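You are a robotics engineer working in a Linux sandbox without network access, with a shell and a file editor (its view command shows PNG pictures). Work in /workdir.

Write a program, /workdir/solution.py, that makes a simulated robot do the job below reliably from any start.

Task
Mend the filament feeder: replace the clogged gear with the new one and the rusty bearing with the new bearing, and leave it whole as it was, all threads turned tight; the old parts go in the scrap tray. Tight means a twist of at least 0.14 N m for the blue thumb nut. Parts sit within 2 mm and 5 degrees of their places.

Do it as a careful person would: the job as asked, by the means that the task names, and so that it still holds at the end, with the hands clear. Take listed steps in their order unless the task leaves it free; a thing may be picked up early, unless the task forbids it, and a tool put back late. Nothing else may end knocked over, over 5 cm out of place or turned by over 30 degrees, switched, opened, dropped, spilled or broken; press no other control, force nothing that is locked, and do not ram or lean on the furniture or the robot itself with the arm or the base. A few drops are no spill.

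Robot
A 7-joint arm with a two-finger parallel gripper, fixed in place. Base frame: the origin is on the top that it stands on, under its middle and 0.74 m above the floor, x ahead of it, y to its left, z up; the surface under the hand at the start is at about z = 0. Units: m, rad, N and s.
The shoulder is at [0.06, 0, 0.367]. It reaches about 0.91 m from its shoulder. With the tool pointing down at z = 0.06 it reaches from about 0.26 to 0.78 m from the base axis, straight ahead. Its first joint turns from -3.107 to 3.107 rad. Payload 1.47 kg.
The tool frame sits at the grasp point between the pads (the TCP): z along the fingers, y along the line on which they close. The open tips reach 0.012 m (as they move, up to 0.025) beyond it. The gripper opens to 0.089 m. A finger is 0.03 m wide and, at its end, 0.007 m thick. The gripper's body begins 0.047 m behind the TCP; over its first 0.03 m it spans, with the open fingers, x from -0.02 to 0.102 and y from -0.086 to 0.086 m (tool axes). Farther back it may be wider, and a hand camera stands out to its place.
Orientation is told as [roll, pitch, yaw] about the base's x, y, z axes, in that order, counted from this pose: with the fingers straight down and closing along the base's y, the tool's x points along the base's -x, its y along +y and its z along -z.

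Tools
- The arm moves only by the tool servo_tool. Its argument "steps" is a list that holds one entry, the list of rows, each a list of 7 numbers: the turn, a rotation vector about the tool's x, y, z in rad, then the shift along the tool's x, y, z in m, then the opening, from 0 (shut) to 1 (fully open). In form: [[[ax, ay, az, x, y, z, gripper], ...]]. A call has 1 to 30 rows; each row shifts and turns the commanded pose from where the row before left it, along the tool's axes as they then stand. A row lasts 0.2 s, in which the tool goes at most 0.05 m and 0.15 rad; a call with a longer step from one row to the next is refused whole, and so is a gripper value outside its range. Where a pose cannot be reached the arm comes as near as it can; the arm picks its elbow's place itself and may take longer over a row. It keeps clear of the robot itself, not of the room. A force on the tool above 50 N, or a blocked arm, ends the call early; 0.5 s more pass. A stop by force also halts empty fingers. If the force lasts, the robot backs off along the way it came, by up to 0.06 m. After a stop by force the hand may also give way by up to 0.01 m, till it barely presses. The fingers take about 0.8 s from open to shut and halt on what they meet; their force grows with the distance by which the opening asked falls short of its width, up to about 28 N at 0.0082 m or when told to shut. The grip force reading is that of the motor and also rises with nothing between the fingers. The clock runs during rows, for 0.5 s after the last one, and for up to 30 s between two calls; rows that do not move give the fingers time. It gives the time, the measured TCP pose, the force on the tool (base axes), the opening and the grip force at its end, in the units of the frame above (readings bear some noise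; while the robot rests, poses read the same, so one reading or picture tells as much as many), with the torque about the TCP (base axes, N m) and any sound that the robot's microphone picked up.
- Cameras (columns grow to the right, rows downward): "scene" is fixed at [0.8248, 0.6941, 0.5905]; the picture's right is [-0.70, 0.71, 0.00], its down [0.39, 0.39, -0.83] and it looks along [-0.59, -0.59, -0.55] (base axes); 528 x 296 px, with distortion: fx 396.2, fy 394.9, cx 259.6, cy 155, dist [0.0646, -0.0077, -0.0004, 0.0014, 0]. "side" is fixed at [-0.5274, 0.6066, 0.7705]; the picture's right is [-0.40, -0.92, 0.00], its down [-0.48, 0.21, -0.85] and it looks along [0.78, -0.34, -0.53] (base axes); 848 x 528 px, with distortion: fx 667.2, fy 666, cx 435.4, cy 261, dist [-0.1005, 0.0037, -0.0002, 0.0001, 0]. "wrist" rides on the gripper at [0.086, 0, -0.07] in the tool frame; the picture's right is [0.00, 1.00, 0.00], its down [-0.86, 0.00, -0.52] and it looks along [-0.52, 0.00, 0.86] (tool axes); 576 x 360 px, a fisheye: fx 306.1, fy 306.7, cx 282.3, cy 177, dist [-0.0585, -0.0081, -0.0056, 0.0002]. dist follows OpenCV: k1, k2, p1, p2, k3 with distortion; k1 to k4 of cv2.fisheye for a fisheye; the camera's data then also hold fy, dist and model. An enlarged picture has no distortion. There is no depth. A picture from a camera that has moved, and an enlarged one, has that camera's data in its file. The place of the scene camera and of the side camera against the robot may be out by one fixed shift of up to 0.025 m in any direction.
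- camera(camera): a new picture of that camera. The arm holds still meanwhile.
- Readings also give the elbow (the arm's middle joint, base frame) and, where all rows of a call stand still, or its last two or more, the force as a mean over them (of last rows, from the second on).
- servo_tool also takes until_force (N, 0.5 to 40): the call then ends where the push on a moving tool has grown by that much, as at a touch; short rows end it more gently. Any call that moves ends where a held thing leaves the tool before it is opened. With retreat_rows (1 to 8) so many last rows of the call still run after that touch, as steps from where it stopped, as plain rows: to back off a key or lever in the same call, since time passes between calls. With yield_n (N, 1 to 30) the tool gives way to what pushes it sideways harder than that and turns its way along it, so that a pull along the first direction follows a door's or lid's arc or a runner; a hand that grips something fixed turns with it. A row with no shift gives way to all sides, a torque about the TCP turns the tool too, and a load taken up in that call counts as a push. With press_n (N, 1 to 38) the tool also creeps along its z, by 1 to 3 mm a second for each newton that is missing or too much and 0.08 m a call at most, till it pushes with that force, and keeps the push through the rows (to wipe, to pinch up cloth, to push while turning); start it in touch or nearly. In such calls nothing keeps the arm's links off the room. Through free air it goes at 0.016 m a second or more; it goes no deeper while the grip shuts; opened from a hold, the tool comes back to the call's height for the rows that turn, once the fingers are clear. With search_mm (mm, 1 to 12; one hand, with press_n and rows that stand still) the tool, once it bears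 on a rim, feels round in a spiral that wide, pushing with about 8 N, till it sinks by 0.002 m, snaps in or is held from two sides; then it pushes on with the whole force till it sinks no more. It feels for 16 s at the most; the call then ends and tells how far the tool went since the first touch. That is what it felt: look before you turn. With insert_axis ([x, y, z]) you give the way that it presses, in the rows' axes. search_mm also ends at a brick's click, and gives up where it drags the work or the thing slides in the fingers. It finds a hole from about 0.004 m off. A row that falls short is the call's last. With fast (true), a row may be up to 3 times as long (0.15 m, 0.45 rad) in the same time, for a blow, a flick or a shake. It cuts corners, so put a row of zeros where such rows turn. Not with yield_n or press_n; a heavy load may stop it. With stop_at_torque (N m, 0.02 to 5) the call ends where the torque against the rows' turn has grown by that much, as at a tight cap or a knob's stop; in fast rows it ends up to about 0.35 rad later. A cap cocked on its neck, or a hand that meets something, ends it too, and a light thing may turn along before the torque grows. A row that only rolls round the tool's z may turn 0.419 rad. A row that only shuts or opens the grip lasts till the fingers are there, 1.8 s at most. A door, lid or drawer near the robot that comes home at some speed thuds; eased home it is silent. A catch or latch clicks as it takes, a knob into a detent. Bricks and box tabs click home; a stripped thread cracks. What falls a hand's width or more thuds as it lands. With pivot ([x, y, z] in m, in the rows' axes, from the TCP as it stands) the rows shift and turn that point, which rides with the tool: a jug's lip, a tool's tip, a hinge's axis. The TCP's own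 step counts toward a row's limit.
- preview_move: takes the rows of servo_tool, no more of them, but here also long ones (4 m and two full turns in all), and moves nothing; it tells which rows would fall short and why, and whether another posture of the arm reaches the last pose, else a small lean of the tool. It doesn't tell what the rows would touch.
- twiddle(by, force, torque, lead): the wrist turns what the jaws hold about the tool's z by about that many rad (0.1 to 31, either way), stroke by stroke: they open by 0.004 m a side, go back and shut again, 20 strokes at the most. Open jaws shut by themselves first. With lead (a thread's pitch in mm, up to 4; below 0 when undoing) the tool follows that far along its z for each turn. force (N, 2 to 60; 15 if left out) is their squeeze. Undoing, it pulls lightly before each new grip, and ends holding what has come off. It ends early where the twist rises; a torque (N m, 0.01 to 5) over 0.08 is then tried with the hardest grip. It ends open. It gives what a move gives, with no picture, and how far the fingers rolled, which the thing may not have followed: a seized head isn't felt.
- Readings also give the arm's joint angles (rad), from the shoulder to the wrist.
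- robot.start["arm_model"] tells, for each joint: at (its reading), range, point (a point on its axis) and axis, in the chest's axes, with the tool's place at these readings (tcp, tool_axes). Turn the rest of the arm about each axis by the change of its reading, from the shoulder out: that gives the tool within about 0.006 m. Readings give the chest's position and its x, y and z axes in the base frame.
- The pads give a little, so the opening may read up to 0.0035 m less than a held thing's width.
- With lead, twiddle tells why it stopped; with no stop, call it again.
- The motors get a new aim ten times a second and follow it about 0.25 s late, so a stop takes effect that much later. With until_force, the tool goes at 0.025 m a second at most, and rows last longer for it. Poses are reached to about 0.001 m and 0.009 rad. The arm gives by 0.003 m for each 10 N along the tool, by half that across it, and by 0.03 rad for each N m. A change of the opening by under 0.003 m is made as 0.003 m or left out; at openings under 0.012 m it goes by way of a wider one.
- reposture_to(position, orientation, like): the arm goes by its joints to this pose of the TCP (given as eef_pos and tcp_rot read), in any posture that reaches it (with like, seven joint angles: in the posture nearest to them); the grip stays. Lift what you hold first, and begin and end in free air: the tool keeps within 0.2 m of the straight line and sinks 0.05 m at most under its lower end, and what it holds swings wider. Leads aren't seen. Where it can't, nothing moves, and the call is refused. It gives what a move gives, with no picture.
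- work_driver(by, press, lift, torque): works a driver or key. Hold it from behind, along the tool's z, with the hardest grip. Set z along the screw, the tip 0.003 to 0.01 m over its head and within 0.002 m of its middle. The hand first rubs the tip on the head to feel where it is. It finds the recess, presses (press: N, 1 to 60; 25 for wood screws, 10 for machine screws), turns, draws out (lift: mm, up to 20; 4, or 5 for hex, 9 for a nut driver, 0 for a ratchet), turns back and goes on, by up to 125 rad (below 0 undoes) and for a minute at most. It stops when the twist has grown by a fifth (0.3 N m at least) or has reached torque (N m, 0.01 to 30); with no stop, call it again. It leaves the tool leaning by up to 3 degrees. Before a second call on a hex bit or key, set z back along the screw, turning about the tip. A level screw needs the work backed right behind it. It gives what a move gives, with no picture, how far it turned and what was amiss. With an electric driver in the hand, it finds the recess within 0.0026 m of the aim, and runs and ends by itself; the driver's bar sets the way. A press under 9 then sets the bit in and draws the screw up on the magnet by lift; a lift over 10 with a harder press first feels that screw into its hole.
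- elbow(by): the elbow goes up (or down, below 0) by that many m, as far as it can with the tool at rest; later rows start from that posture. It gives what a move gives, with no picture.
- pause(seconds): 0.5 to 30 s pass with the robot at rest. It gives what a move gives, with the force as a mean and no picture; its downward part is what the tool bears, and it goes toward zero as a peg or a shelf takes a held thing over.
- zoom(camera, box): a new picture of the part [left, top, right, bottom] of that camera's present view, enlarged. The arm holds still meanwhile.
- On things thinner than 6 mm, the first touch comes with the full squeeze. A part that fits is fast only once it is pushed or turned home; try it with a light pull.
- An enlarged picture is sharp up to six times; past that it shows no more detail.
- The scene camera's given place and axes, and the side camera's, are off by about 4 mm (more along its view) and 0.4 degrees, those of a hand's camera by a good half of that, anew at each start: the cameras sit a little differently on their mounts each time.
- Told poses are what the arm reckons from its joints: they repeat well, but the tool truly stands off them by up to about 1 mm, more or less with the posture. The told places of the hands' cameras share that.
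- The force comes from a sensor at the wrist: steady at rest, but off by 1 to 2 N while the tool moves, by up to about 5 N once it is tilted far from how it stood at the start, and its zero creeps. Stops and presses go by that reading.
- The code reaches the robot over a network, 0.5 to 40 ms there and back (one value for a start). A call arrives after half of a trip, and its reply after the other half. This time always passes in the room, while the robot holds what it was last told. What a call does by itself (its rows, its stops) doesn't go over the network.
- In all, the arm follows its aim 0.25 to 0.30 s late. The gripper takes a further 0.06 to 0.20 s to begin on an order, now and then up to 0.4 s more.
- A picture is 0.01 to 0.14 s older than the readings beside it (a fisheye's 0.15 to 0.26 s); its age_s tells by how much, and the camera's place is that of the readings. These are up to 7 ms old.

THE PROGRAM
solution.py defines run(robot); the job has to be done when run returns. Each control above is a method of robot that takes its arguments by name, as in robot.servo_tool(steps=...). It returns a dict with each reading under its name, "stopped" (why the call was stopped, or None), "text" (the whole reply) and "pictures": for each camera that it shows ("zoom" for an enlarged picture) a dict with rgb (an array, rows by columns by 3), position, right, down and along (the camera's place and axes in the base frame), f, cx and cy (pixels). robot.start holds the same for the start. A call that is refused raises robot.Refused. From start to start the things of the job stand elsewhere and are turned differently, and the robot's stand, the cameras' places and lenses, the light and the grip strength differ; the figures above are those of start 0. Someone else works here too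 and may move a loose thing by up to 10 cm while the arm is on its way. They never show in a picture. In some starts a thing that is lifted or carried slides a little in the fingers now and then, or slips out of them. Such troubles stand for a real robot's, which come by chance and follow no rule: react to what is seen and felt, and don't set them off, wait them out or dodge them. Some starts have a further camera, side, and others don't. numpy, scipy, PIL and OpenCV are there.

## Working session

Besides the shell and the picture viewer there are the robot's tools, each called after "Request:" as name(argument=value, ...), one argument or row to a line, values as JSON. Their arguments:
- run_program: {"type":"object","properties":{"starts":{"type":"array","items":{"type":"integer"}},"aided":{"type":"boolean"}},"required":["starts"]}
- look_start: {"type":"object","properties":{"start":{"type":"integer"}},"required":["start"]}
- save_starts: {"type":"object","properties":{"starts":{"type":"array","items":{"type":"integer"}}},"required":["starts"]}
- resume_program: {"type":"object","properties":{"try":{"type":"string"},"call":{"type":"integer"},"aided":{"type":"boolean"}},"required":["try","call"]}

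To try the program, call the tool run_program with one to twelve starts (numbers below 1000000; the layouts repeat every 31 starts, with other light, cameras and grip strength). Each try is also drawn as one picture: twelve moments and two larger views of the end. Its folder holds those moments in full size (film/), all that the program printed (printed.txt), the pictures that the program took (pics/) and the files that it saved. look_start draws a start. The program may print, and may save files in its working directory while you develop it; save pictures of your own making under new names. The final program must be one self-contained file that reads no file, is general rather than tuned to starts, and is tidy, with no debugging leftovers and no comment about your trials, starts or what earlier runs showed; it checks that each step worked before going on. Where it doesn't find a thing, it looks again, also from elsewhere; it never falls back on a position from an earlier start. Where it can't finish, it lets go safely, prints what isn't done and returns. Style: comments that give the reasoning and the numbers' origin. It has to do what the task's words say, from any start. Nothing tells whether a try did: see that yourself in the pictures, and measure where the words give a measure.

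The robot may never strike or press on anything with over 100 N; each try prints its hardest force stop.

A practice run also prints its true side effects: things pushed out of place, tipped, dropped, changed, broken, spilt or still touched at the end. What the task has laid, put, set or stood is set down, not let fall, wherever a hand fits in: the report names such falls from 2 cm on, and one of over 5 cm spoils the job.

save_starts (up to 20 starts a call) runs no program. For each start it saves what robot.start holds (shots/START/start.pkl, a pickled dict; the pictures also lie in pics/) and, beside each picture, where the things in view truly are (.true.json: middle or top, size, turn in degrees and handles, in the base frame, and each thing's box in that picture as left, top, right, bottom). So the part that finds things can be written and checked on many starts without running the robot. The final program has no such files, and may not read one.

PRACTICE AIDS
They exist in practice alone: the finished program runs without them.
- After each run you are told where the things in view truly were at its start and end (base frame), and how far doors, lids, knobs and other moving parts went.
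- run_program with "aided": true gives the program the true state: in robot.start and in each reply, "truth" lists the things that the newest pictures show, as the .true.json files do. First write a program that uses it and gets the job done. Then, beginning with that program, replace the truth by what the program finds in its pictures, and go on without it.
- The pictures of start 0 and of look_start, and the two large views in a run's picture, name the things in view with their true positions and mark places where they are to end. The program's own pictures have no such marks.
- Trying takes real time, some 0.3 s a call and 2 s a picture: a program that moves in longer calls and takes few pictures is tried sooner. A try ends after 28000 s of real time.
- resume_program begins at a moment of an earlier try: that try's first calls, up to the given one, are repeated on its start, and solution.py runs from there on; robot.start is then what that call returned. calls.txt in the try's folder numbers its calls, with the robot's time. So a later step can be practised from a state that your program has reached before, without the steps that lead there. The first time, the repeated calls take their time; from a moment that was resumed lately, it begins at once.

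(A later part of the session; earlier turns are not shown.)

```bash
cd /workdir; python3 -c "
import json,pickle,glob
for s in range(40):
    d=pickle.load(open(f'shots/{s}/start.pkl','rb'))
    th={}
    for f in glob.glob(f'shots/{s}/pics/*.true.json'):
        for t in json.load(open(f))['things']:
            th[(t['name'],tuple(t.get('centre',t.get('top'))))]=t
    print('==',s,d['eef_pos'],d['tcp_rot'],d['joint angles'],d['chest position'],[ (c,p['rgb'].shape[:2],p['position'].round(2).tolist(),p['f']) for c,p in d['pictures'].items()])
    for k in sorted(th):
        t=th[k]
        if t['name']!='feeder scrap': print('   ',k,t['size'],t['yaw'],t.get('tilt'),t.get('foot_top_z'))
" > starts.txt; head -c 29000 starts.txt
```

```text
== 0 [0.3764, 0.1081, 0.3757] [0.0, 0.002, 0.0] [1.178, -0.654, -0.663, 2.342, -0.393, 1.36, -2.433] [-0.0, 0.0002, 0.367] [('scene', (296, 528), [0.82, 0.69, 0.59], 396.2), ('wrist', (360, 576), [0.29, 0.11, 0.45], 306.1), ('side', (528, 848), [-0.53, 0.61, 0.77], 667.2)]
    ('blue thumb nut', (0.335, 0.175, 0.082)) [0.022, 0.022, 0.013] 180.0 0 [0.076, 0.089]
    ('blue thumb nut', (0.425, 0.175, 0.082)) [0.022, 0.022, 0.013] 180.0 0 [0.076, 0.089]
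    ('feeder cover', (0.38, 0.175, 0.072)) [0.11, 0.036, 0.009] 180.0 0 [0.067, 0.076]
    ('leaflet', (0.393, -0.111, 0.133)) [0.42, 0.193, 0.265] -168.0 0 [0.0, 0.265]
    ('new bearing', (0.455, 0.369, 0.006)) [0.022, 0.022, 0.011] -163.0 0 [0.0, 0.011]
    ('new gear', (0.405, 0.263, 0.008)) [0.014, 0.014, 0.015] 177.0 0 [0.0, 0.015]
    ('red hand knob', (0.38, 0.175, 0.085)) [0.028, 0.028, 0.014] 180.0 0 [0.078, 0.092]
    ('scrap tray', (0.265, 0.128, 0.014)) [0.13, 0.1, 0.028] -60.0 0 [0.0, 0.028]
    ('spares block', (0.58, 0.215, 0.006)) [0.1, 0.056, 0.012] 180.0 0 [0.0, 0.012]
== 1 [0.3694, 0.1605, 0.3808] [0.0, 0.0, 0.0] [1.136, -0.525, -0.536, 2.302, -0.269, 1.312, -2.409] [-0.0001, -0.0001, 0.3668] [('scene', (296, 528), [0.59, 0.18, 1.26], 407.8), ('wrist', (360, 576), [0.28, 0.16, 0.45], 306.1), ('side', (528, 848), [0.98, -0.11, 0.69], 667.2)]
    ('blue thumb nut', (0.361, -0.113, 0.082)) [0.022, 0.022, 0.013] 135.0 0 [0.076, 0.089]
    ('blue thumb nut', (0.424, -0.177, 0.082)) [0.022, 0.022, 0.013] 135.0 0 [0.076, 0.089]
    ('feeder cover', (0.392, -0.145, 0.072)) [0.11, 0.036, 0.009] 135.0 0 [0.067, 0.076]
    ('filter grille', (0.124, 0.279, 0.025)) [0.01, 0.05, 0.05] 138.0 0 [0.0, 0.05]
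    ('new bearing', (0.464, -0.107, 0.006)) [0.022, 0.022, 0.011] 148.0 0 [0.0, 0.011]
    ('new gear', (0.305, -0.211, 0.008)) [0.014, 0.014, 0.015] -60.0 0 [0.0, 0.015]
    ('red hand knob', (0.392, -0.145, 0.085)) [0.028, 0.028, 0.014] 135.0 0 [0.078, 0.092]
== 2 [0.3562, -0.3919, 0.3351] [0.0, 0.0, 0.002] [-0.915, 0.066, -0.01, 1.939, 0.0, 1.136, 2.217] [0.0, -0.0, 0.367] [('scene', (296, 528), [0.62, -0.38, 0.94], 407.8), ('wrist', (360, 576), [0.27, -0.39, 0.4], 306.1), ('side', (528, 848), [0.99, -0.91, 0.85], 667.2)]
    ('blue thumb nut', (0.225, -0.125, 0.082)) [0.022, 0.022, 0.013] 0.0 0 [0.076, 0.089]
    ('blue thumb nut', (0.315, -0.125, 0.082)) [0.022, 0.022, 0.013] 0.0 0 [0.076, 0.089]
    ('feeder cover', (0.27, -0.125, 0.072)) [0.11, 0.036, 0.009] 0.0 0 [0.067, 0.076]
    ('new bearing', (0.38, -0.166, 0.006)) [0.022, 0.022, 0.011] -81.0 0 [0.0, 0.011]
    ('new gear', (0.216, -0.242, 0.008)) [0.014, 0.014, 0.015] -104.0 0 [0.0, 0.015]
    ('red hand knob', (0.27, -0.125, 0.085)) [0.028, 0.028, 0.014] 0.0 0 [0.078, 0.092]
    ('rusty bearing', (0.29, -0.125, 0.057)) [0.022, 0.022, 0.011] 0.0 0 [0.051, 0.062]
== 3 [0.4603, -0.0467, 0.289] [0.0, 0.0, 0.0] [1.279, -0.651, -1.234, 2.302, -0.667, 1.178, -2.726] [-0.0001, 0.0001, 0.3669] [('scene', (296, 528), [0.37, -0.48, 0.9], 407.8), ('wrist', (360, 576), [0.38, -0.05, 0.36], 306.1), ('side', (528, 848), [0.96, -0.96, 0.75], 667.2)]
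    ('blue thumb nut', (0.275, -0.175, 0.082)) [0.022, 0.022, 0.013] 0.0 0 [0.076, 0.089]
    ('blue thumb nut', (0.365, -0.175, 0.082)) [0.022, 0.022, 0.013] 0.0 0 [0.076, 0.089]
    ('feeder cover', (0.32, -0.175, 0.072)) [0.11, 0.036, 0.009] 0.0 0 [0.067, 0.076]
    ('leaflet', (0.428, 0.102, 0.133)) [0.42, 0.193, 0.265] -14.0 0 [0.0, 0.265]
    ('new bearing', (0.278, -0.249, 0.006)) [0.022, 0.022, 0.011] 63.0 0 [0.0, 0.011]
    ('new gear', (0.208, -0.185, 0.008)) [0.014, 0.014, 0.015] -11.0 0 [0.0, 0.015]
    ('pleated filter', (0.79, -0.2, 0.025)) [0.024, 0.05, 0.05] 2.0 0 [0.0, 0.05]
    ('red hand knob', (0.32, -0.175, 0.085)) [0.028, 0.028, 0.014] 0.0 0 [0.078, 0.092]
    ('rusty bearing', (0.34, -0.175, 0.057)) [0.022, 0.022, 0.011] 0.0 0 [0.051, 0.062]
    ('scrap tray', (0.55, -0.145, 0.014)) [0.13, 0.1, 0.028] 0.0 0 [0.0, 0.028]
== 4 [0.433, 0.3133, 0.3117] [0.002, 0.0, -0.002] [0.576, 0.072, 0.126, 2.002, -0.01, 1.066, -2.433] [0.0001, -0.0001, 0.367] [('scene', (296, 528), [0.63, 0.45, 0.91], 407.8), ('wrist', (360, 576), [0.35, 0.31, 0.38], 306.1), ('side', (528, 848), [-0.13, 0.38, 0.7], 638.5)]
    ('blue thumb nut', (0.385, 0.175, 0.082)) [0.022, 0.022, 0.013] 180.0 0 [0.076, 0.089]
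    ('blue thumb nut', (0.475, 0.175, 0.082)) [0.022, 0.022, 0.013] 180.0 0 [0.076, 0.089]
    ('feeder cover', (0.43, 0.175, 0.072)) [0.11, 0.036, 0.009] 180.0 0 [0.067, 0.076]
    ('new bearing', (0.716, 0.191, 0.006)) [0.022, 0.022, 0.011] -168.0 0 [0.0, 0.011]
    ('new gear', (0.533, 0.18, 0.008)) [0.014, 0.014, 0.015] 61.0 0 [0.0, 0.015]
    ('red hand knob', (0.43, 0.175, 0.085)) [0.028, 0.028, 0.014] 180.0 0 [0.078, 0.092]
    ('scrap tray', (0.2, 0.145, 0.014)) [0.13, 0.1, 0.028] 180.0 0 [0.0, 0.028]
    ('spares block', (0.63, 0.215, 0.006)) [0.1, 0.056, 0.012] 180.0 0 [0.0, 0.012]
== 5 [0.4555, -0.0806, 0.3227] [0.0, 0.002, 0.002] [-1.747, -0.939, 1.189, 2.208, 0.852, 1.463, 2.243] [0.0, 0.0, 0.3669] [('scene', (296, 528), [0.47, 0.48, 1.07], 316.9), ('wrist', (360, 576), [0.37, -0.08, 0.39], 306.1), ('side', (528, 848), [-0.1, 0.78, 1.19], 667.2)]
    ('blue thumb nut', (0.385, 0.275, 0.082)) [0.022, 0.022, 0.013] 180.0 0 [0.076, 0.089]
    ('blue thumb nut', (0.475, 0.275, 0.082)) [0.022, 0.022, 0.013] 180.0 0 [0.076, 0.089]
    ('clogged gear', (0.43, 0.275, 0.057)) [0.014, 0.014, 0.015] 180.0 0 [0.049, 0.064]
    ('feeder cover', (0.43, 0.275, 0.072)) [0.11, 0.036, 0.009] 180.0 0 [0.067, 0.076]
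    ('leaflet', (0.387, -0.045, 0.133)) [0.42, 0.193, 0.265] 175.0 0 [0.0, 0.265]
    ('new bearing', (0.538, 0.376, 0.006)) [0.022, 0.022, 0.011] -19.0 0 [0.0, 0.011]
    ('new gear', (0.671, 0.469, 0.008)) [0.014, 0.014, 0.015] -14.0 0 [0.0, 0.015]
    ('red hand knob', (0.43, 0.275, 0.085)) [0.028, 0.028, 0.014] 180.0 0 [0.078, 0.092]
    ('rusty bearing', (0.41, 0.275, 0.057)) [0.022, 0.022, 0.011] 180.0 0 [0.051, 0.062]
== 6 [0.3805, 0.1414, 0.2903] [0.0, 0.0, 0.0] [1.276, -0.522, -0.792, 2.494, -0.417, 1.07, -2.375] [0.0, -0.0, 0.367] [('scene', (296, 528), [0.37, -0.22, 1.01], 407.8), ('wrist', (360, 576), [0.29, 0.14, 0.36], 306.1), ('side', (528, 848), [0.87, 0.35, 0.85], 667.2)]
    ('blue thumb nut', (0.318, 0.071, 0.082)) [0.022, 0.022, 0.013] 45.0 0 [0.076, 0.089]
    ('blue thumb nut', (0.382, 0.134, 0.082)) [0.022, 0.022, 0.013] 45.0 0 [0.076, 0.089]
    ('feeder cover', (0.35, 0.103, 0.072)) [0.11, 0.036, 0.009] 45.0 0 [0.067, 0.076]
    ('leaflet', (0.255, 0.362, 0.133)) [0.42, 0.193, 0.265] 64.0 0 [0.0, 0.265]
    ('new bearing', (0.423, 0.033, 0.006)) [0.022, 0.022, 0.011] 150.0 0 [0.0, 0.011]
    ('new gear', (0.232, -0.183, 0.008)) [0.014, 0.014, 0.015] 66.0 0 [0.0, 0.015]
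    ('red hand knob', (0.35, 0.103, 0.085)) [0.028, 0.028, 0.014] 45.0 0 [0.078, 0.092]
    ('scrap tray', (0.464, 0.188, 0.014)) [0.13, 0.1, 0.028] 128.0 0 [0.0, 0.028]
    ('spares block', (0.237, -0.067, 0.006)) [0.1, 0.056, 0.012] 45.0 0 [0.0, 0.012]
== 7 [0.2316, -0.3168, 0.3338] [0.0, 0.0, 0.0] [-1.154, -0.375, 0.072, 2.391, 0.03, 1.124, 2.042] [0.0001, 0.0002, 0.3669] [('scene', (296, 528), [0.36, -0.06, 0.9], 407.8), ('wrist', (360, 576), [0.15, -0.32, 0.4], 306.1), ('side', (528, 848), [0.97, -0.22, 0.99], 667.2)]
    ('blue thumb nut', (0.149, -0.255, 0.082)) [0.022, 0.022, 0.013] 135.0 0 [0.076, 0.089]
    ('blue thumb nut', (0.212, -0.318, 0.082)) [0.022, 0.022, 0.013] 135.0 0 [0.076, 0.089]
    ('feeder cover', (0.18, -0.286, 0.072)) [0.11, 0.036, 0.009] 135.0 0 [0.067, 0.076]
    ('leaflet', (-0.027, -0.453, 0.133)) [0.42, 0.193, 0.265] 142.0 0 [0.0, 0.265]
    ('new bearing', (0.223, -0.185, 0.006)) [0.022, 0.022, 0.011] -62.0 0 [0.0, 0.011]
    ('new gear', (0.285, -0.425, 0.008)) [0.014, 0.014, 0.015] -102.0 0 [0.0, 0.015]
    ('red hand knob', (0.18, -0.286, 0.085)) [0.028, 0.028, 0.014] 135.0 0 [0.078, 0.092]
    ('scrap tray', (0.074, -0.209, 0.014)) [0.13, 0.1, 0.028] -143.0 0 [0.0, 0.028]
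    ('spares block', (0.35, -0.399, 0.006)) [0.1, 0.056, 0.012] 135.0 0 [0.0, 0.012]
== 8 [0.4936, -0.2039, 0.2878] [0.0, 0.0, 0.002] [-0.372, 0.072, -0.07, 2.073, 0.005, 0.997, 2.697] [-0.0, 0.0001, 0.3669] [('scene', (296, 528), [-0.11, -0.44, 0.71], 407.8), ('wrist', (360, 576), [0.41, -0.2, 0.36], 306.1), ('side', (528, 848), [0.87, -0.6, 0.6], 667.2)]
    ('blue thumb nut', (0.225, -0.125, 0.082)) [0.022, 0.022, 0.013] 0.0 0 [0.076, 0.089]
    ('blue thumb nut', (0.315, -0.125, 0.082)) [0.022, 0.022, 0.013] 0.0 0 [0.076, 0.089]
    ('carbon cartridge', (0.825, -0.24, 0.025)) [0.015, 0.05, 0.05] 5.0 0 [0.0, 0.05]
    ('feeder cover', (0.27, -0.125, 0.072)) [0.11, 0.036, 0.009] 0.0 0 [0.067, 0.076]
    ('filter fan', (0.82, -0.12, 0.025)) [0.02, 0.05, 0.05] -2.0 0 [0.0, 0.05]
    ('filter grille', (0.76, -0.235, 0.025)) [0.01, 0.05, 0.05] 3.0 0 [0.0, 0.05]
    ('leaflet', (0.37, 0.16, 0.133)) [0.42, 0.193, 0.265] 0.0 0 [0.0, 0.265]
    ('new bearing', (0.285, -0.258, 0.006)) [0.022, 0.022, 0.011] 89.0 0 [0.0, 0.011]
    ('new gear', (0.368, -0.183, 0.008)) [0.014, 0.014, 0.015] -159.0 0 [0.0, 0.015]
    ('pleated filter', (0.74, -0.15, 0.025)) [0.024, 0.05, 0.05] 2.0 0 [0.0, 0.05]
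    ('red hand knob', (0.27, -0.125, 0.085)) [0.028, 0.028, 0.014] 0.0 0 [0.078, 0.092]
    ('rusty bearing', (0.29, -0.125, 0.057)) [0.022, 0.022, 0.011] 0.0 0 [0.051, 0.062]
    ('scrap tray', (0.5, -0.095, 0.014)) [0.13, 0.1, 0.028] 0.0 0 [0.0, 0.028]
== 9 [0.1244, 0.3486, 0.2938] [-0.001, 0.0, -0.002] [1.271, -0.353, 0.11, 2.492, 0.045, 1.002, -1.789] [-0.0001, -0.0001, 0.367] [('scene', (296, 528), [0.56, 0.57, 0.96], 407.8), ('wrist', (360, 576), [0.04, 0.35, 0.36], 306.1), ('side', (528, 848), [-0.19, 0.78, 0.61], 658.4)]
    ('blue thumb nut', (0.335, 0.275, 0.082)) [0.022, 0.022, 0.013] 180.0 0 [0.076, 0.089]
    ('blue thumb nut', (0.425, 0.275, 0.082)) [0.022, 0.022, 0.013] 180.0 0 [0.076, 0.089]
    ('carbon cartridge', (-0.175, 0.39, 0.025)) [0.015, 0.05, 0.05] -175.0 0 [0.0, 0.05]
    ('feeder cover', (0.38, 0.275, 0.072)) [0.11, 0.036, 0.009] 180.0 0 [0.067, 0.076]
    ('filter fan', (-0.17, 0.27, 0.025)) [0.02, 0.05, 0.05] 178.0 0 [0.0, 0.05]
    ('filter grille', (-0.11, 0.385, 0.025)) [0.01, 0.05, 0.05] -177.0 0 [0.0, 0.05]
    ('new bearing', (0.629, 0.179, 0.006)) [0.022, 0.022, 0.011] -117.0 0 [0.0, 0.011]
    ('new gear', (0.413, 0.335, 0.008)) [0.014, 0.014, 0.015] -75.0 0 [0.0, 0.015]
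    ('pleated filter', (-0.09, 0.3, 0.025)) [0.024, 0.05, 0.05] -178.0 0 [0.0, 0.05]
    ('red hand knob', (0.38, 0.275, 0.085)) [0.028, 0.028, 0.014] 180.0 0 [0.078, 0.092]
    ('rusty bearing', (0.36, 0.275, 0.057)) [0.022, 0.022, 0.011] 180.0 0 [0.051, 0.062]
    ('scrap tray', (0.15, 0.245, 0.014)) [0.13, 0.1, 0.028] 180.0 0 [0.0, 0.028]
== 10 [0.4063, 0.3463, 0.3803] [0.0, 0.0, 0.002] [0.66, 0.038, 0.129, 1.841, -0.007, 1.262, -2.353] [0.0, 0.0002, 0.3668] [('scene', (296, 528), [0.07, 0.43, 0.92], 407.8), ('wrist', (360, 576), [0.32, 0.35, 0.45], 306.1), ('side', (528, 848), [0.76, 0.8, 0.67], 667.2)]
    ('blue thumb nut', (0.385, 0.275, 0.082)) [0.022, 0.022, 0.013] 180.0 0 [0.076, 0.089]
    ('blue thumb nut', (0.475, 0.275, 0.082)) [0.022, 0.022, 0.013] 180.0 0 [0.076, 0.089]
    ('feeder cover', (0.43, 0.275, 0.072)) [0.11, 0.036, 0.009] 180.0 0 [0.067, 0.076]
    ('leaflet', (0.383, 0.004, 0.133)) [0.42, 0.193, 0.265] -167.0 0 [0.0, 0.265]
    ('new bearing', (0.47, 0.402, 0.006)) [0.022, 0.022, 0.011] 140.0 0 [0.0, 0.011]
    ('new gear', (0.548, 0.391, 0.008)) [0.014, 0.014, 0.015] 138.0 0 [0.0, 0.015]
    ('red hand knob', (0.43, 0.275, 0.085)) [0.028, 0.028, 0.014] 180.0 0 [0.078, 0.092]
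    ('rusty bearing', (0.41, 0.275, 0.057)) [0.022, 0.022, 0.011] 180.0 0 [0.051, 0.062]
    ('scrap tray', (0.2, 0.245, 0.014)) [0.13, 0.1, 0.028] 180.0 0 [0.0, 0.028]
    ('spares block', (0.63, 0.315, 0.006)) [0.1, 0.056, 0.012] 180.0 0 [0.0, 0.012]
== 11 [0.379, 0.098, 0.3629] [0.0, 0.002, 0.0] [1.145, -0.654, -0.677, 2.377, -0.403, 1.325, -2.459] [0.0, -0.0001, 0.3669] [('scene', (296, 528), [0.62, 0.07, 0.91], 407.8), ('wrist', (360, 576), [0.29, 0.1, 0.43], 306.1), ('side', (528, 848), [0.34, -0.4, 0.66], 667.2)]
    ('blue thumb nut', (0.318, 0.071, 0.082)) [0.022, 0.022, 0.013] 45.0 0 [0.076, 0.089]
    ('blue thumb nut', (0.382, 0.134, 0.082)) [0.022, 0.022, 0.013] 45.0 0 [0.076, 0.089]
    ('feeder cover', (0.35, 0.103, 0.072)) [0.11, 0.036, 0.009] 45.0 0 [0.067, 0.076]
    ('leaflet', (0.225, 0.412, 0.133)) [0.42, 0.193, 0.265] 35.0 0 [0.0, 0.265]
    ('new bearing', (0.414, 0.145, 0.009)) [0.022, 0.022, 0.011] -132.0 19 [-0.001, 0.019]
    ('new gear', (0.301, 0.2, 0.008)) [0.014, 0.014, 0.015] 174.0 0 [0.0, 0.015]
    ('red hand knob', (0.35, 0.103, 0.085)) [0.028, 0.028, 0.014] 45.0 0 [0.078, 0.092]
    ('scrap tray', (0.491, 0.286, 0.014)) [0.13, 0.1, 0.028] 45.0 0 [0.0, 0.028]
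    ('spares block', (0.237, -0.067, 0.006)) [0.1, 0.056, 0.012] 45.0 0 [0.0, 0.012]
== 12 [0.432, -0.1669, 0.3669] [0.0, -0.002, 0.0] [-0.946, -0.262, 0.473, 2.168, 0.127, 1.211, 2.611] [-0.0, 0.0, 0.367] [('scene', (296, 528), [0.27, 0.09, 0.95], 407.8), ('wrist', (360, 576), [0.35, -0.17, 0.44], 306.1), ('side', (528, 848), [0.95, -0.27, 0.75], 667.2)]
    ('blue thumb nut', (0.361, -0.184, 0.082)) [0.022, 0.022, 0.013] 135.0 0 [0.076, 0.089]
    ('blue thumb nut', (0.424, -0.247, 0.082)) [0.022, 0.022, 0.013] 135.0 0 [0.076, 0.089]
    ('feeder cover', (0.392, -0.216, 0.072)) [0.11, 0.036, 0.009] 135.0 0 [0.067, 0.076]
    ('leaflet', (0.227, -0.401, 0.133)) [0.42, 0.193, 0.265] 128.0 0 [0.0, 0.265]
    ('new bearing', (0.341, -0.16, 0.01)) [0.022, 0.022, 0.011] -92.0 25 [-0.002, 0.021]
    ('new gear', (0.31, -0.057, 0.008)) [0.014, 0.014, 0.015] 124.0 0 [0.0, 0.015]
    ('red hand knob', (0.392, -0.216, 0.085)) [0.028, 0.028, 0.014] 135.0 0 [0.078, 0.092]
    ('scrap tray', (0.209, -0.074, 0.014)) [0.13, 0.1, 0.028] 135.0 0 [0.0, 0.028]
    ('spares block', (0.562, -0.329, 0.006)) [0.1, 0.056, 0.012] 135.0 0 [0.0, 0.012]
== 13 [0.4007, 0.2311, 0.3655] [-0.002, 0.0, 0.002] [0.85, -0.222, -0.232, 2.157, -0.056, 1.203, -2.501] [-0.0, 0.0001, 0.367] [('scene', (296, 528), [0.86, 0.72, 0.59], 407.8), ('wrist', (360, 576), [0.31, 0.23, 0.44], 306.1), ('side', (528, 848), [-0.2, 0.61, 0.59], 638.9)]
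    ('blue thumb nut', (0.385, 0.275, 0.082)) [0.022, 0.022, 0.013] -180.0 0 [0.076, 0.089]
    ('blue thumb nut', (0.475, 0.275, 0.082)) [0.022, 0.022, 0.013] -180.0 0 [0.076, 0.089]
    ('feeder cover', (0.43, 0.275, 0.072)) [0.11, 0.036, 0.009] -180.0 0 [0.067, 0.076]
    ('leaflet', (0.483, 0.004, 0.133)) [0.42, 0.193, 0.265] -165.0 0 [0.0, 0.265]
    ('new bearing', (0.452, 0.433, 0.006)) [0.022, 0.022, 0.011] 175.0 0 [0.0, 0.011]
    ('new gear', (0.526, 0.319, 0.008)) [0.014, 0.014, 0.015] 180.0 0 [0.0, 0.015]
    ('red hand knob', (0.43, 0.275, 0.085)) [0.028, 0.028, 0.014] -180.0 0 [0.078, 0.092]
    ('scrap tray', (0.2, 0.245, 0.014)) [0.13, 0.1, 0.028] -180.0 0 [0.0, 0.028]
    ('spares block', (0.63, 0.315, 0.006)) [0.1, 0.056, 0.012] -180.0 0 [0.0, 0.012]
== 14 [0.237, -0.3299, 0.3606] [0.002, 0.0, 0.0] [-1.192, -0.344, 0.101, 2.286, 0.037, 1.199, 2.032] [-0.0, 0.0001, 0.367] [('scene', (296, 528), [0.47, -0.45, 0.9], 407.8), ('wrist', (360, 576), [0.15, -0.33, 0.43], 306.1), ('side', (528, 848), [0.58, 0.22, 1.04], 667.2)]
    ('blue thumb nut', (0.225, -0.475, 0.082)) [0.022, 0.022, 0.013] 90.0 0 [0.076, 0.089]
    ('blue thumb nut', (0.225, -0.385, 0.082)) [0.022, 0.022, 0.013] 90.0 0 [0.076, 0.089]
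    ('feeder cover', (0.225, -0.43, 0.072)) [0.11, 0.036, 0.009] 90.0 0 [0.067, 0.076]
    ('leaflet', (-0.038, -0.487, 0.133)) [0.42, 0.193, 0.265] 107.0 0 [0.0, 0.265]
    ('new bearing', (0.385, -0.351, 0.006)) [0.022, 0.022, 0.011] 174.0 0 [0.0, 0.011]
    ('new gear', (0.2, -0.584, 0.008)) [0.014, 0.014, 0.015] 117.0 0 [0.0, 0.015]
    ('red hand knob', (0.225, -0.43, 0.085)) [0.028, 0.028, 0.014] 90.0 0 [0.078, 0.092]
    ('scrap tray', (0.195, -0.2, 0.014)) [0.13, 0.1, 0.028] 90.0 0 [0.0, 0.028]
== 15 [0.0457, -0.3561, 0.3691] [0.002, 0.0, -0.002] [-1.726, -0.41, 0.099, 2.318, 0.042, 1.234, 1.494] [-0.0002, 0.0, 0.3669] [('scene', (296, 528), [0.3, -0.54, 0.98], 407.8), ('wrist', (360, 576), [-0.04, -0.36, 0.44], 306.1), ('side', (528, 848), [0.64, -0.05, 0.82], 667.2)]
    ('blue thumb nut', (0.225, -0.475, 0.082)) [0.022, 0.022, 0.013] 90.0 0 [0.076, 0.089]
    ('blue thumb nut', (0.225, -0.385, 0.082)) [0.022, 0.022, 0.013] 90.0 0 [0.076, 0.089]
    ('feeder cover', (0.225, -0.43, 0.072)) [0.11, 0.036, 0.009] 90.0 0 [0.067, 0.076]
    ('leaflet', (0.0, -0.502, 0.133)) [0.42, 0.193, 0.265] 87.0 0 [0.0, 0.265]
    ('new bearing', (0.357, -0.4, 0.006)) [0.022, 0.022, 0.011] -71.0 0 [0.0, 0.011]
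    ('new gear', (0.297, -0.43, 0.008)) [0.014, 0.014, 0.015] -148.0 0 [0.0, 0.015]
    ('red hand knob', (0.225, -0.43, 0.085)) [0.028, 0.028, 0.014] 90.0 0 [0.078, 0.092]
    ('scrap tray', (0.195, -0.2, 0.014)) [0.13, 0.1, 0.028] 90.0 0 [0.0, 0.028]
== 16 [0.3366, 0.3493, 0.348] [0.0, 0.0, 0.0] [0.792, -0.094, 0.105, 2.084, 0.01, 1.15, -2.25] [0.0001, 0.0, 0.3671] [('scene', (296, 528), [0.45, 0.54, 0.99], 407.8), ('wrist', (360, 576), [0.25, 0.35, 0.42], 306.1), ('side', (528, 848), [0.64, -0.12, 0.79], 667.2)]
    ('blue thumb nut', (0.175, 0.275, 0.082)) [0.022, 0.022, 0.013] 90.0 0 [0.076, 0.089]
    ('blue thumb nut', (0.175, 0.365, 0.082)) [0.022, 0.022, 0.013] 90.0 0 [0.076, 0.089]
    ('feeder cover', (0.175, 0.32, 0.072)) [0.11, 0.036, 0.009] 90.0 0 [0.067, 0.076]
    ('new bearing', (0.298, 0.109, 0.006)) [0.022, 0.022, 0.011] 160.0 0 [0.0, 0.011]
    ('new gear', (0.318, 0.172, 0.008)) [0.014, 0.014, 0.015] 175.0 0 [0.0, 0.015]
    ('red hand knob', (0.175, 0.32, 0.085)) [0.028, 0.028, 0.014] 90.0 0 [0.078, 0.092]
    ('scrap tray', (0.145, 0.55, 0.014)) [0.13, 0.1, 0.028] 90.0 0 [0.0, 0.028]
    ('spares block', (0.215, 0.12, 0.006)) [0.1, 0.056, 0.012] 90.0 0 [0.0, 0.012]
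== 17 [0.3824, -0.0217, 0.3839] [0.0, 0.0, 0.0] [-1.316, -0.969, 0.838, 2.316, 0.658, 1.592, 2.403] [0.0, 0.0, 0.367] [('scene', (296, 528), [0.08, 0.42, 0.91], 372.3), ('wrist', (360, 576), [0.3, -0.02, 0.45], 306.1), ('side', (528, 848), [0.45, 1.11, 0.83], 667.2)]
    ('blue thumb nut', (0.254, 0.149, 0.082)) [0.022, 0.022, 0.013] -135.0 0 [0.076, 0.089]
    ('blue thumb nut', (0.318, 0.212, 0.082)) [0.022, 0.022, 0.013] -135.0 0 [0.076, 0.089]
    ('feeder cover', (0.286, 0.18, 0.072)) [0.11, 0.036, 0.009] -135.0 0 [0.067, 0.076]
    ('leaflet', (0.49, -0.015, 0.133)) [0.42, 0.193, 0.265] -127.0 0 [0.0, 0.265]
    ('new bearing', (0.4, 0.182, 0.006)) [0.022, 0.022, 0.011] 124.0 0 [0.0, 0.011]
    ('new gear', (0.277, 0.278, 0.008)) [0.014, 0.014, 0.015] -168.0 0 [0.0, 0.015]
    ('red hand knob', (0.286, 0.18, 0.085)) [0.028, 0.028, 0.014] -135.0 0 [0.078, 0.092]
    ('scrap tray', (0.341, 0.106, 0.014)) [0.13, 0.1, 0.028] -137.0 0 [0.0, 0.028]
== 18 [0.2269, -0.3297, 0.2893] [0.0, 0.0, 0.0] [-1.203, -0.293, 0.096, 2.454, 0.033, 0.981, 2.012] [0.0, -0.0, 0.3671] [('scene', (296, 528), [0.43, 0.15, 0.89], 407.8), ('wrist', (360, 576), [0.14, -0.33, 0.36], 306.1), ('side', (528, 848), [0.97, -0.3, 0.61], 667.2)]
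    ('blue thumb nut', (0.361, -0.184, 0.082)) [0.022, 0.022, 0.013] 135.0 0 [0.076, 0.089]
    ('blue thumb nut', (0.424, -0.247, 0.082)) [0.022, 0.022, 0.013] 135.0 0 [0.076, 0.089]
    ('feeder cover', (0.392, -0.216, 0.072)) [0.11, 0.036, 0.009] 135.0 0 [0.067, 0.076]
    ('leaflet', (0.202, -0.384, 0.133)) [0.42, 0.193, 0.265] 139.0 0 [0.0, 0.265]
    ('new bearing', (0.482, -0.174, 0.006)) [0.022, 0.022, 0.011] 85.0 0 [0.0, 0.011]
    ('new gear', (0.366, -0.126, 0.008)) [0.014, 0.014, 0.015] 44.0 0 [0.0, 0.015]
    ('red hand knob', (0.392, -0.216, 0.085)) [0.028, 0.028, 0.014] 135.0 0 [0.078, 0.092]
    ('scrap tray', (0.209, -0.074, 0.014)) [0.13, 0.1, 0.028] 135.0 0 [0.0, 0.028]
    ('spares block', (0.562, -0.329, 0.006)) [0.1, 0.056, 0.012] 135.0 0 [0.0, 0.012]
== 19 [0.125, -0.5095, 0.3289] [0.0, 0.0, 0.0] [-1.403, 0.145, -0.044, 1.861, 0.007, 1.136, 1.693] [-0.0, 0.0, 0.3669] [('scene', (296, 528), [0.3, -0.43, 0.97], 407.8), ('wrist', (360, 576), [0.04, -0.51, 0.4], 306.1), ('side', (528, 848), [-0.26, -0.35, 0.76], 642.8)]
    ('blue thumb nut', (0.275, -0.175, 0.082)) [0.022, 0.022, 0.013] 0.0 0 [0.076, 0.089]
    ('blue thumb nut', (0.365, -0.175, 0.082)) [0.022, 0.022, 0.013] 0.0 0 [0.076, 0.089]
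    ('feeder cover', (0.32, -0.175, 0.072)) [0.11, 0.036, 0.009] 0.0 0 [0.067, 0.076]
    ('new bearing', (0.247, -0.293, 0.006)) [0.022, 0.022, 0.011] 50.0 0 [0.0, 0.011]
    ('new gear', (0.064, -0.267, 0.008)) [0.014, 0.014, 0.015] 120.0 0 [0.0, 0.015]
    ('red hand knob', (0.32, -0.175, 0.085)) [0.028, 0.028, 0.014] 0.0 0 [0.078, 0.092]
    ('spares block', (0.12, -0.215, 0.006)) [0.1, 0.056, 0.012] 0.0 0 [0.0, 0.012]
== 20 [0.2592, -0.3901, 0.3838] [0.0, 0.002, -0.002] [-1.155, -0.136, 0.054, 2.026, 0.007, 1.253, 2.04] [0.0, -0.0002, 0.3671] [('scene', (296, 528), [0.6, -0.59, 0.93], 383.9), ('wrist', (360, 576), [0.17, -0.39, 0.45], 306.1), ('side', (528, 848), [0.75, 0.1, 0.64], 657.3)]
    ('blue thumb nut', (0.225, -0.475, 0.082)) [0.022, 0.022, 0.013] 90.0 0 [0.076, 0.089]
    ('blue thumb nut', (0.225, -0.385, 0.082)) [0.022, 0.022, 0.013] 90.0 0 [0.076, 0.089]
    ('feeder cover', (0.225, -0.43, 0.072)) [0.11, 0.036, 0.009] 90.0 0 [0.067, 0.076]
    ('leaflet', (-0.041, -0.468, 0.133)) [0.42, 0.193, 0.265] 96.0 0 [0.0, 0.265]
    ('new bearing', (0.402, -0.699, 0.006)) [0.022, 0.022, 0.011] -167.0 0 [0.0, 0.011]
    ('new gear', (0.412, -0.464, 0.008)) [0.014, 0.014, 0.015] -73.0 0 [0.0, 0.015]
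    ('red hand knob', (0.225, -0.43, 0.085)) [0.028, 0.028, 0.014] 90.0 0 [0.078, 0.092]
    ('rusty bearing', (0.225, -0.41, 0.057)) [0.022, 0.022, 0.011] 90.0 0 [0.051, 0.062]
    ('scrap tray', (0.195, -0.2, 0.014)) [0.13, 0.1, 0.028] 90.0 0 [0.0, 0.028]
== 21 [0.4413, -0.118, 0.3065] [0.0, 0.002, -0.002] [-1.009, -0.271, 0.667, 2.321, 0.192, 1.044, 2.686] [-0.0, 0.0001, 0.3671] [('scene', (296, 528), [0.38, -0.24, 0.95], 356.9), ('wrist', (360, 576), [0.36, -0.12, 0.38], 306.1), ('side', (528, 848), [0.96, -0.28, 0.67], 667.2)]
    ('blue thumb nut', (0.361, -0.184, 0.082)) [0.022, 0.022, 0.013] 135.0 0 [0.076, 0.089]
    ('blue thumb nut', (0.424, -0.247, 0.082)) [0.022, 0.022, 0.013] 135.0 0 [0.076, 0.089]
    ('feeder cover', (0.392, -0.216, 0.072)) [0.11, 0.036, 0.009] 135.0 0 [0.067, 0.076]
    ('leaflet', (0.235, -0.374, 0.133)) [0.42, 0.193, 0.265] 131.0 0 [0.0, 0.265]
    ('new bearing', (0.472, -0.325, 0.006)) [0.022, 0.022, 0.011] 54.0 0 [0.0, 0.011]
    ('new gear', (0.384, -0.322, 0.008)) [0.014, 0.014, 0.015] 20.0 0 [0.0, 0.015]
    ('red hand knob', (0.392, -0.216, 0.085)) [0.028, 0.028, 0.014] 135.0 0 [0.078, 0.092]
    ('scrap tray', (0.209, -0.074, 0.014)) [0.13, 0.1, 0.028] 135.0 0 [0.0, 0.028]
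    ('spares block', (0.562, -0.329, 0.006)) [0.1, 0.056, 0.012] 135.0 0 [0.0, 0.012]
== 22 [0.4401, -0.1443, 0.3708] [0.0, 0.0, 0.001] [-1.854, -0.812, 1.114, 2.108, 0.712, 1.494, 2.169] [-0.0, 0.0001, 0.3671] [('scene', (296, 528), [0.19, 0.04, 0.98], 407.8), ('wrist', (360, 576), [0.35, -0.14, 0.44], 306.1), ('side', (528, 848), [0.92, -0.37, 0.7], 595.0)]
    ('blue thumb nut', (0.149, -0.255, 0.082)) [0.022, 0.022, 0.013] 135.0 0 [0.076, 0.089]
    ('blue thumb nut', (0.212, -0.318, 0.082)) [0.022, 0.022, 0.013] 135.0 0 [0.076, 0.089]
    ('feeder cover', (0.18, -0.286, 0.072)) [0.11, 0.036, 0.009] 135.0 0 [0.067, 0.076]
    ('new bearing', (0.514, -0.358, 0.006)) [0.022, 0.022, 0.011] 33.0 0 [0.0, 0.011]
    ('new gear', (0.376, -0.334, 0.008)) [0.014, 0.014, 0.015] 30.0 0 [0.0, 0.015]
    ('red hand knob', (0.18, -0.286, 0.085)) [0.028, 0.028, 0.014] 135.0 0 [0.078, 0.092]
== 23 [0.4453, 0.1276, 0.3106] [0.002, 0.0, -0.002] [1.639, -0.564, -1.161, 2.265, -0.559, 1.183, -2.367] [-0.0001, -0.0001, 0.367] [('scene', (296, 528), [0.42, 0.42, 0.92], 406.7), ('wrist', (360, 576), [0.36, 0.13, 0.38], 306.1), ('side', (528, 848), [-0.15, 0.36, 0.66], 610.2)]
    ('blue thumb nut', (0.335, 0.175, 0.082)) [0.022, 0.022, 0.013] 180.0 0 [0.076, 0.089]
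    ('blue thumb nut', (0.425, 0.175, 0.082)) [0.022, 0.022, 0.013] 180.0 0 [0.076, 0.089]
    ('feeder cover', (0.38, 0.175, 0.072)) [0.11, 0.036, 0.009] 180.0 0 [0.067, 0.076]
    ('leaflet', (0.417, -0.079, 0.133)) [0.42, 0.193, 0.265] -163.0 0 [0.0, 0.265]
    ('new bearing', (0.189, 0.233, 0.006)) [0.022, 0.022, 0.011] -154.0 0 [0.0, 0.011]
    ('new gear', (0.676, 0.103, 0.008)) [0.014, 0.014, 0.015] -127.0 0 [0.0, 0.015]
    ('red hand knob', (0.38, 0.175, 0.085)) [0.028, 0.028, 0.014] 180.0 0 [0.078, 0.092]
    ('scrap tray', (0.283, 0.26, 0.014)) [0.13, 0.1, 0.028] -97.0 0 [0.0, 0.028]
    ('spares block', (0.58, 0.215, 0.006)) [0.1, 0.056, 0.012] 180.0 0 [0.0, 0.012]
== 24 [0.2588, -0.2539, 0.2855] [0.0, 0.0, 0.0] [-0.99, -0.464, 0.079, 2.606, 0.042, 0.998, 2.201] [0.0001, 0.0001, 0.367] [('scene', (296, 528), [0.19, -0.49, 0.99], 353.7), ('wrist', (360, 576), [0.17, -0.25, 0.36], 306.1), ('side', (528, 848), [0.88, 0.39, 0.76], 667.2)]
    ('blue thumb nut', (0.225, -0.475, 0.082)) [0.022, 0.022, 0.013] 90.0 0 [0.076, 0.089]
    ('blue thumb nut', (0.225, -0.385, 0.082)) [0.022, 0.022, 0.013] 90.0 0 [0.076, 0.089]
    ('feeder cover', (0.225, -0.43, 0.072)) [0.11, 0.036, 0.009] 90.0 0 [0.067, 0.076]
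    ('filter grille', (0.335, 0.06, 0.025)) [0.01, 0.05, 0.05] 93.0 0 [0.0, 0.05]
    ('leaflet', (-0.055, -0.505, 0.133)) [0.42, 0.193, 0.265] 89.0 0 [0.0, 0.265]
    ('new bearing', (0.218, -0.362, 0.012)) [0.022, 0.022, 0.011] -174.0 14 [0.003, 0.021]
    ('new gear', (0.131, -0.433, 0.008)) [0.014, 0.014, 0.015] -107.0 0 [0.0, 0.015]
    ('pleated filter', (0.25, 0.04, 0.025)) [0.024, 0.05, 0.05] 92.0 0 [0.0, 0.05]
    ('red hand knob', (0.225, -0.43, 0.085)) [0.028, 0.028, 0.014] 90.0 0 [0.078, 0.092]
    ('scrap tray', (0.195, -0.2, 0.014)) [0.13, 0.1, 0.028] 90.0 0 [0.0, 0.028]
== 25 [0.0929, -0.5205, 0.306] [0.0, 0.0, 0.002] [-1.478, 0.19, -0.031, 1.869, 0.007, 1.082, 1.628] [0.0001, 0.0001, 0.3669] [('scene', (296, 528), [0.32, -0.08, 0.89], 346.3), ('wrist', (360, 576), [0.01, -0.52, 0.38], 306.1), ('side', (528, 848), [0.7, -0.48, 0.63], 667.2)]
    ('blue thumb nut', (0.149, -0.255, 0.082)) [0.022, 0.022, 0.013] 135.0 0 [0.076, 0.089]
    ('blue thumb nut', (0.212, -0.318, 0.082)) [0.022, 0.022, 0.013] 135.0 0 [0.076, 0.089]
    ('feeder cover', (0.18, -0.286, 0.072)) [0.11, 0.036, 0.009] 135.0 0 [0.067, 0.076]
    ('leaflet', (-0.059, -0.457, 0.133)) [0.42, 0.193, 0.265] 139.0 0 [0.0, 0.265]
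    ('new bearing', (0.289, -0.333, 0.006)) [0.022, 0.022, 0.011] 124.0 0 [0.0, 0.011]
    ('new gear', (0.1, -0.344, 0.008)) [0.014, 0.014, 0.015] 97.0 0 [0.0, 0.015]
    ('red hand knob', (0.18, -0.286, 0.085)) [0.028, 0.028, 0.014] 135.0 0 [0.078, 0.092]
    ('rusty bearing', (0.166, -0.272, 0.057)) [0.022, 0.022, 0.011] 135.0 0 [0.051, 0.062]
    ('scrap tray', (0.074, -0.207, 0.014)) [0.13, 0.1, 0.028] 83.0 0 [0.0, 0.028]
    ('spares block', (0.35, -0.399, 0.006)) [0.1, 0.056, 0.012] 135.0 0 [0.0, 0.012]
== 26 [0.2585, -0.338, 0.3162] [0.0, 0.0, -0.002] [-1.136, -0.248, 0.093, 2.332, 0.026, 1.056, 2.082] [0.0001, -0.0, 0.3669] [('scene', (296, 528), [0.47, -0.55, 1.0], 393.6), ('wrist', (360, 576), [0.17, -0.34, 0.39], 306.1), ('side', (528, 848), [0.66, 0.21, 0.65], 667.2)]
    ('blue thumb nut', (0.225, -0.475, 0.082)) [0.022, 0.022, 0.013] 90.0 0 [0.076, 0.089]
    ('blue thumb nut', (0.225, -0.385, 0.082)) [0.022, 0.022, 0.013] 90.0 0 [0.076, 0.089]
    ('feeder cover', (0.225, -0.43, 0.072)) [0.11, 0.036, 0.009] 90.0 0 [0.067, 0.076]
    ('leaflet', (-0.053, -0.476, 0.133)) [0.42, 0.193, 0.265] 80.0 0 [0.0, 0.265]
    ('new bearing', (0.135, -0.366, 0.006)) [0.022, 0.022, 0.011] -55.0 0 [0.0, 0.011]
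    ('new gear', (0.342, -0.362, 0.008)) [0.014, 0.014, 0.015] 167.0 0 [0.0, 0.015]
    ('red hand knob', (0.225, -0.43, 0.085)) [0.028, 0.028, 0.014] 90.0 0 [0.078, 0.092]
    ('scrap tray', (0.195, -0.2, 0.014)) [0.13, 0.1, 0.028] 90.0 0 [0.0, 0.028]
    ('spares block', (0.265, -0.63, 0.006)) [0.1, 0.056, 0.012] 90.0 0 [0.0, 0.012]
== 27 [0.3383, 0.3911, 0.3627] [0.0, 0.0, 0.001] [0.853, 0.014, 0.099, 1.922, -0.002, 1.206, -2.189] [0.0001, -0.0001, 0.3671] [('scene', (296, 528), [-0.19, 0.45, 0.94], 407.8), ('wrist', (360, 576), [0.25, 0.39, 0.43], 306.1), ('side', (528, 848), [0.26, 1.07, 0.66], 667.2)]
    ('blue thumb nut', (0.184, 0.361, 0.082)) [0.022, 0.022, 0.013] -135.0 0 [0.076, 0.089]
    ('blue thumb nut', (0.247, 0.424, 0.082)) [0.022, 0.022, 0.013] -135.0 0 [0.076, 0.089]
    ('feeder cover', (0.216, 0.393, 0.072)) [0.11, 0.036, 0.009] -135.0 0 [0.067, 0.076]
    ('leaflet', (0.369, 0.201, 0.133)) [0.42, 0.193, 0.265] -133.0 0 [0.0, 0.265]
    ('new bearing', (0.174, 0.565, 0.006)) [0.022, 0.022, 0.011] -135.0 0 [0.0, 0.011]
    ('new gear', (0.079, 0.518, 0.008)) [0.014, 0.014, 0.015] -163.0 0 [0.0, 0.015]
    ('red hand knob', 
```

```bash
cd /workdir; mkdir -p v; python3 -c "
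import cv2,numpy as np
for cam in ['scene','wrist']:
  for k in range(2):
    ims=[cv2.resize(cv2.imread(f'shots/{s}/pics/000_{cam}.png'),(528,330)) for s in range(k*12,k*12+12)]
    cv2.imwrite(f'v/{cam}{k}.png',np.vstack([np.hstack(ims[i*3:i*3+3]) for i in range(4)]))
"
```

```text
(no output)
```

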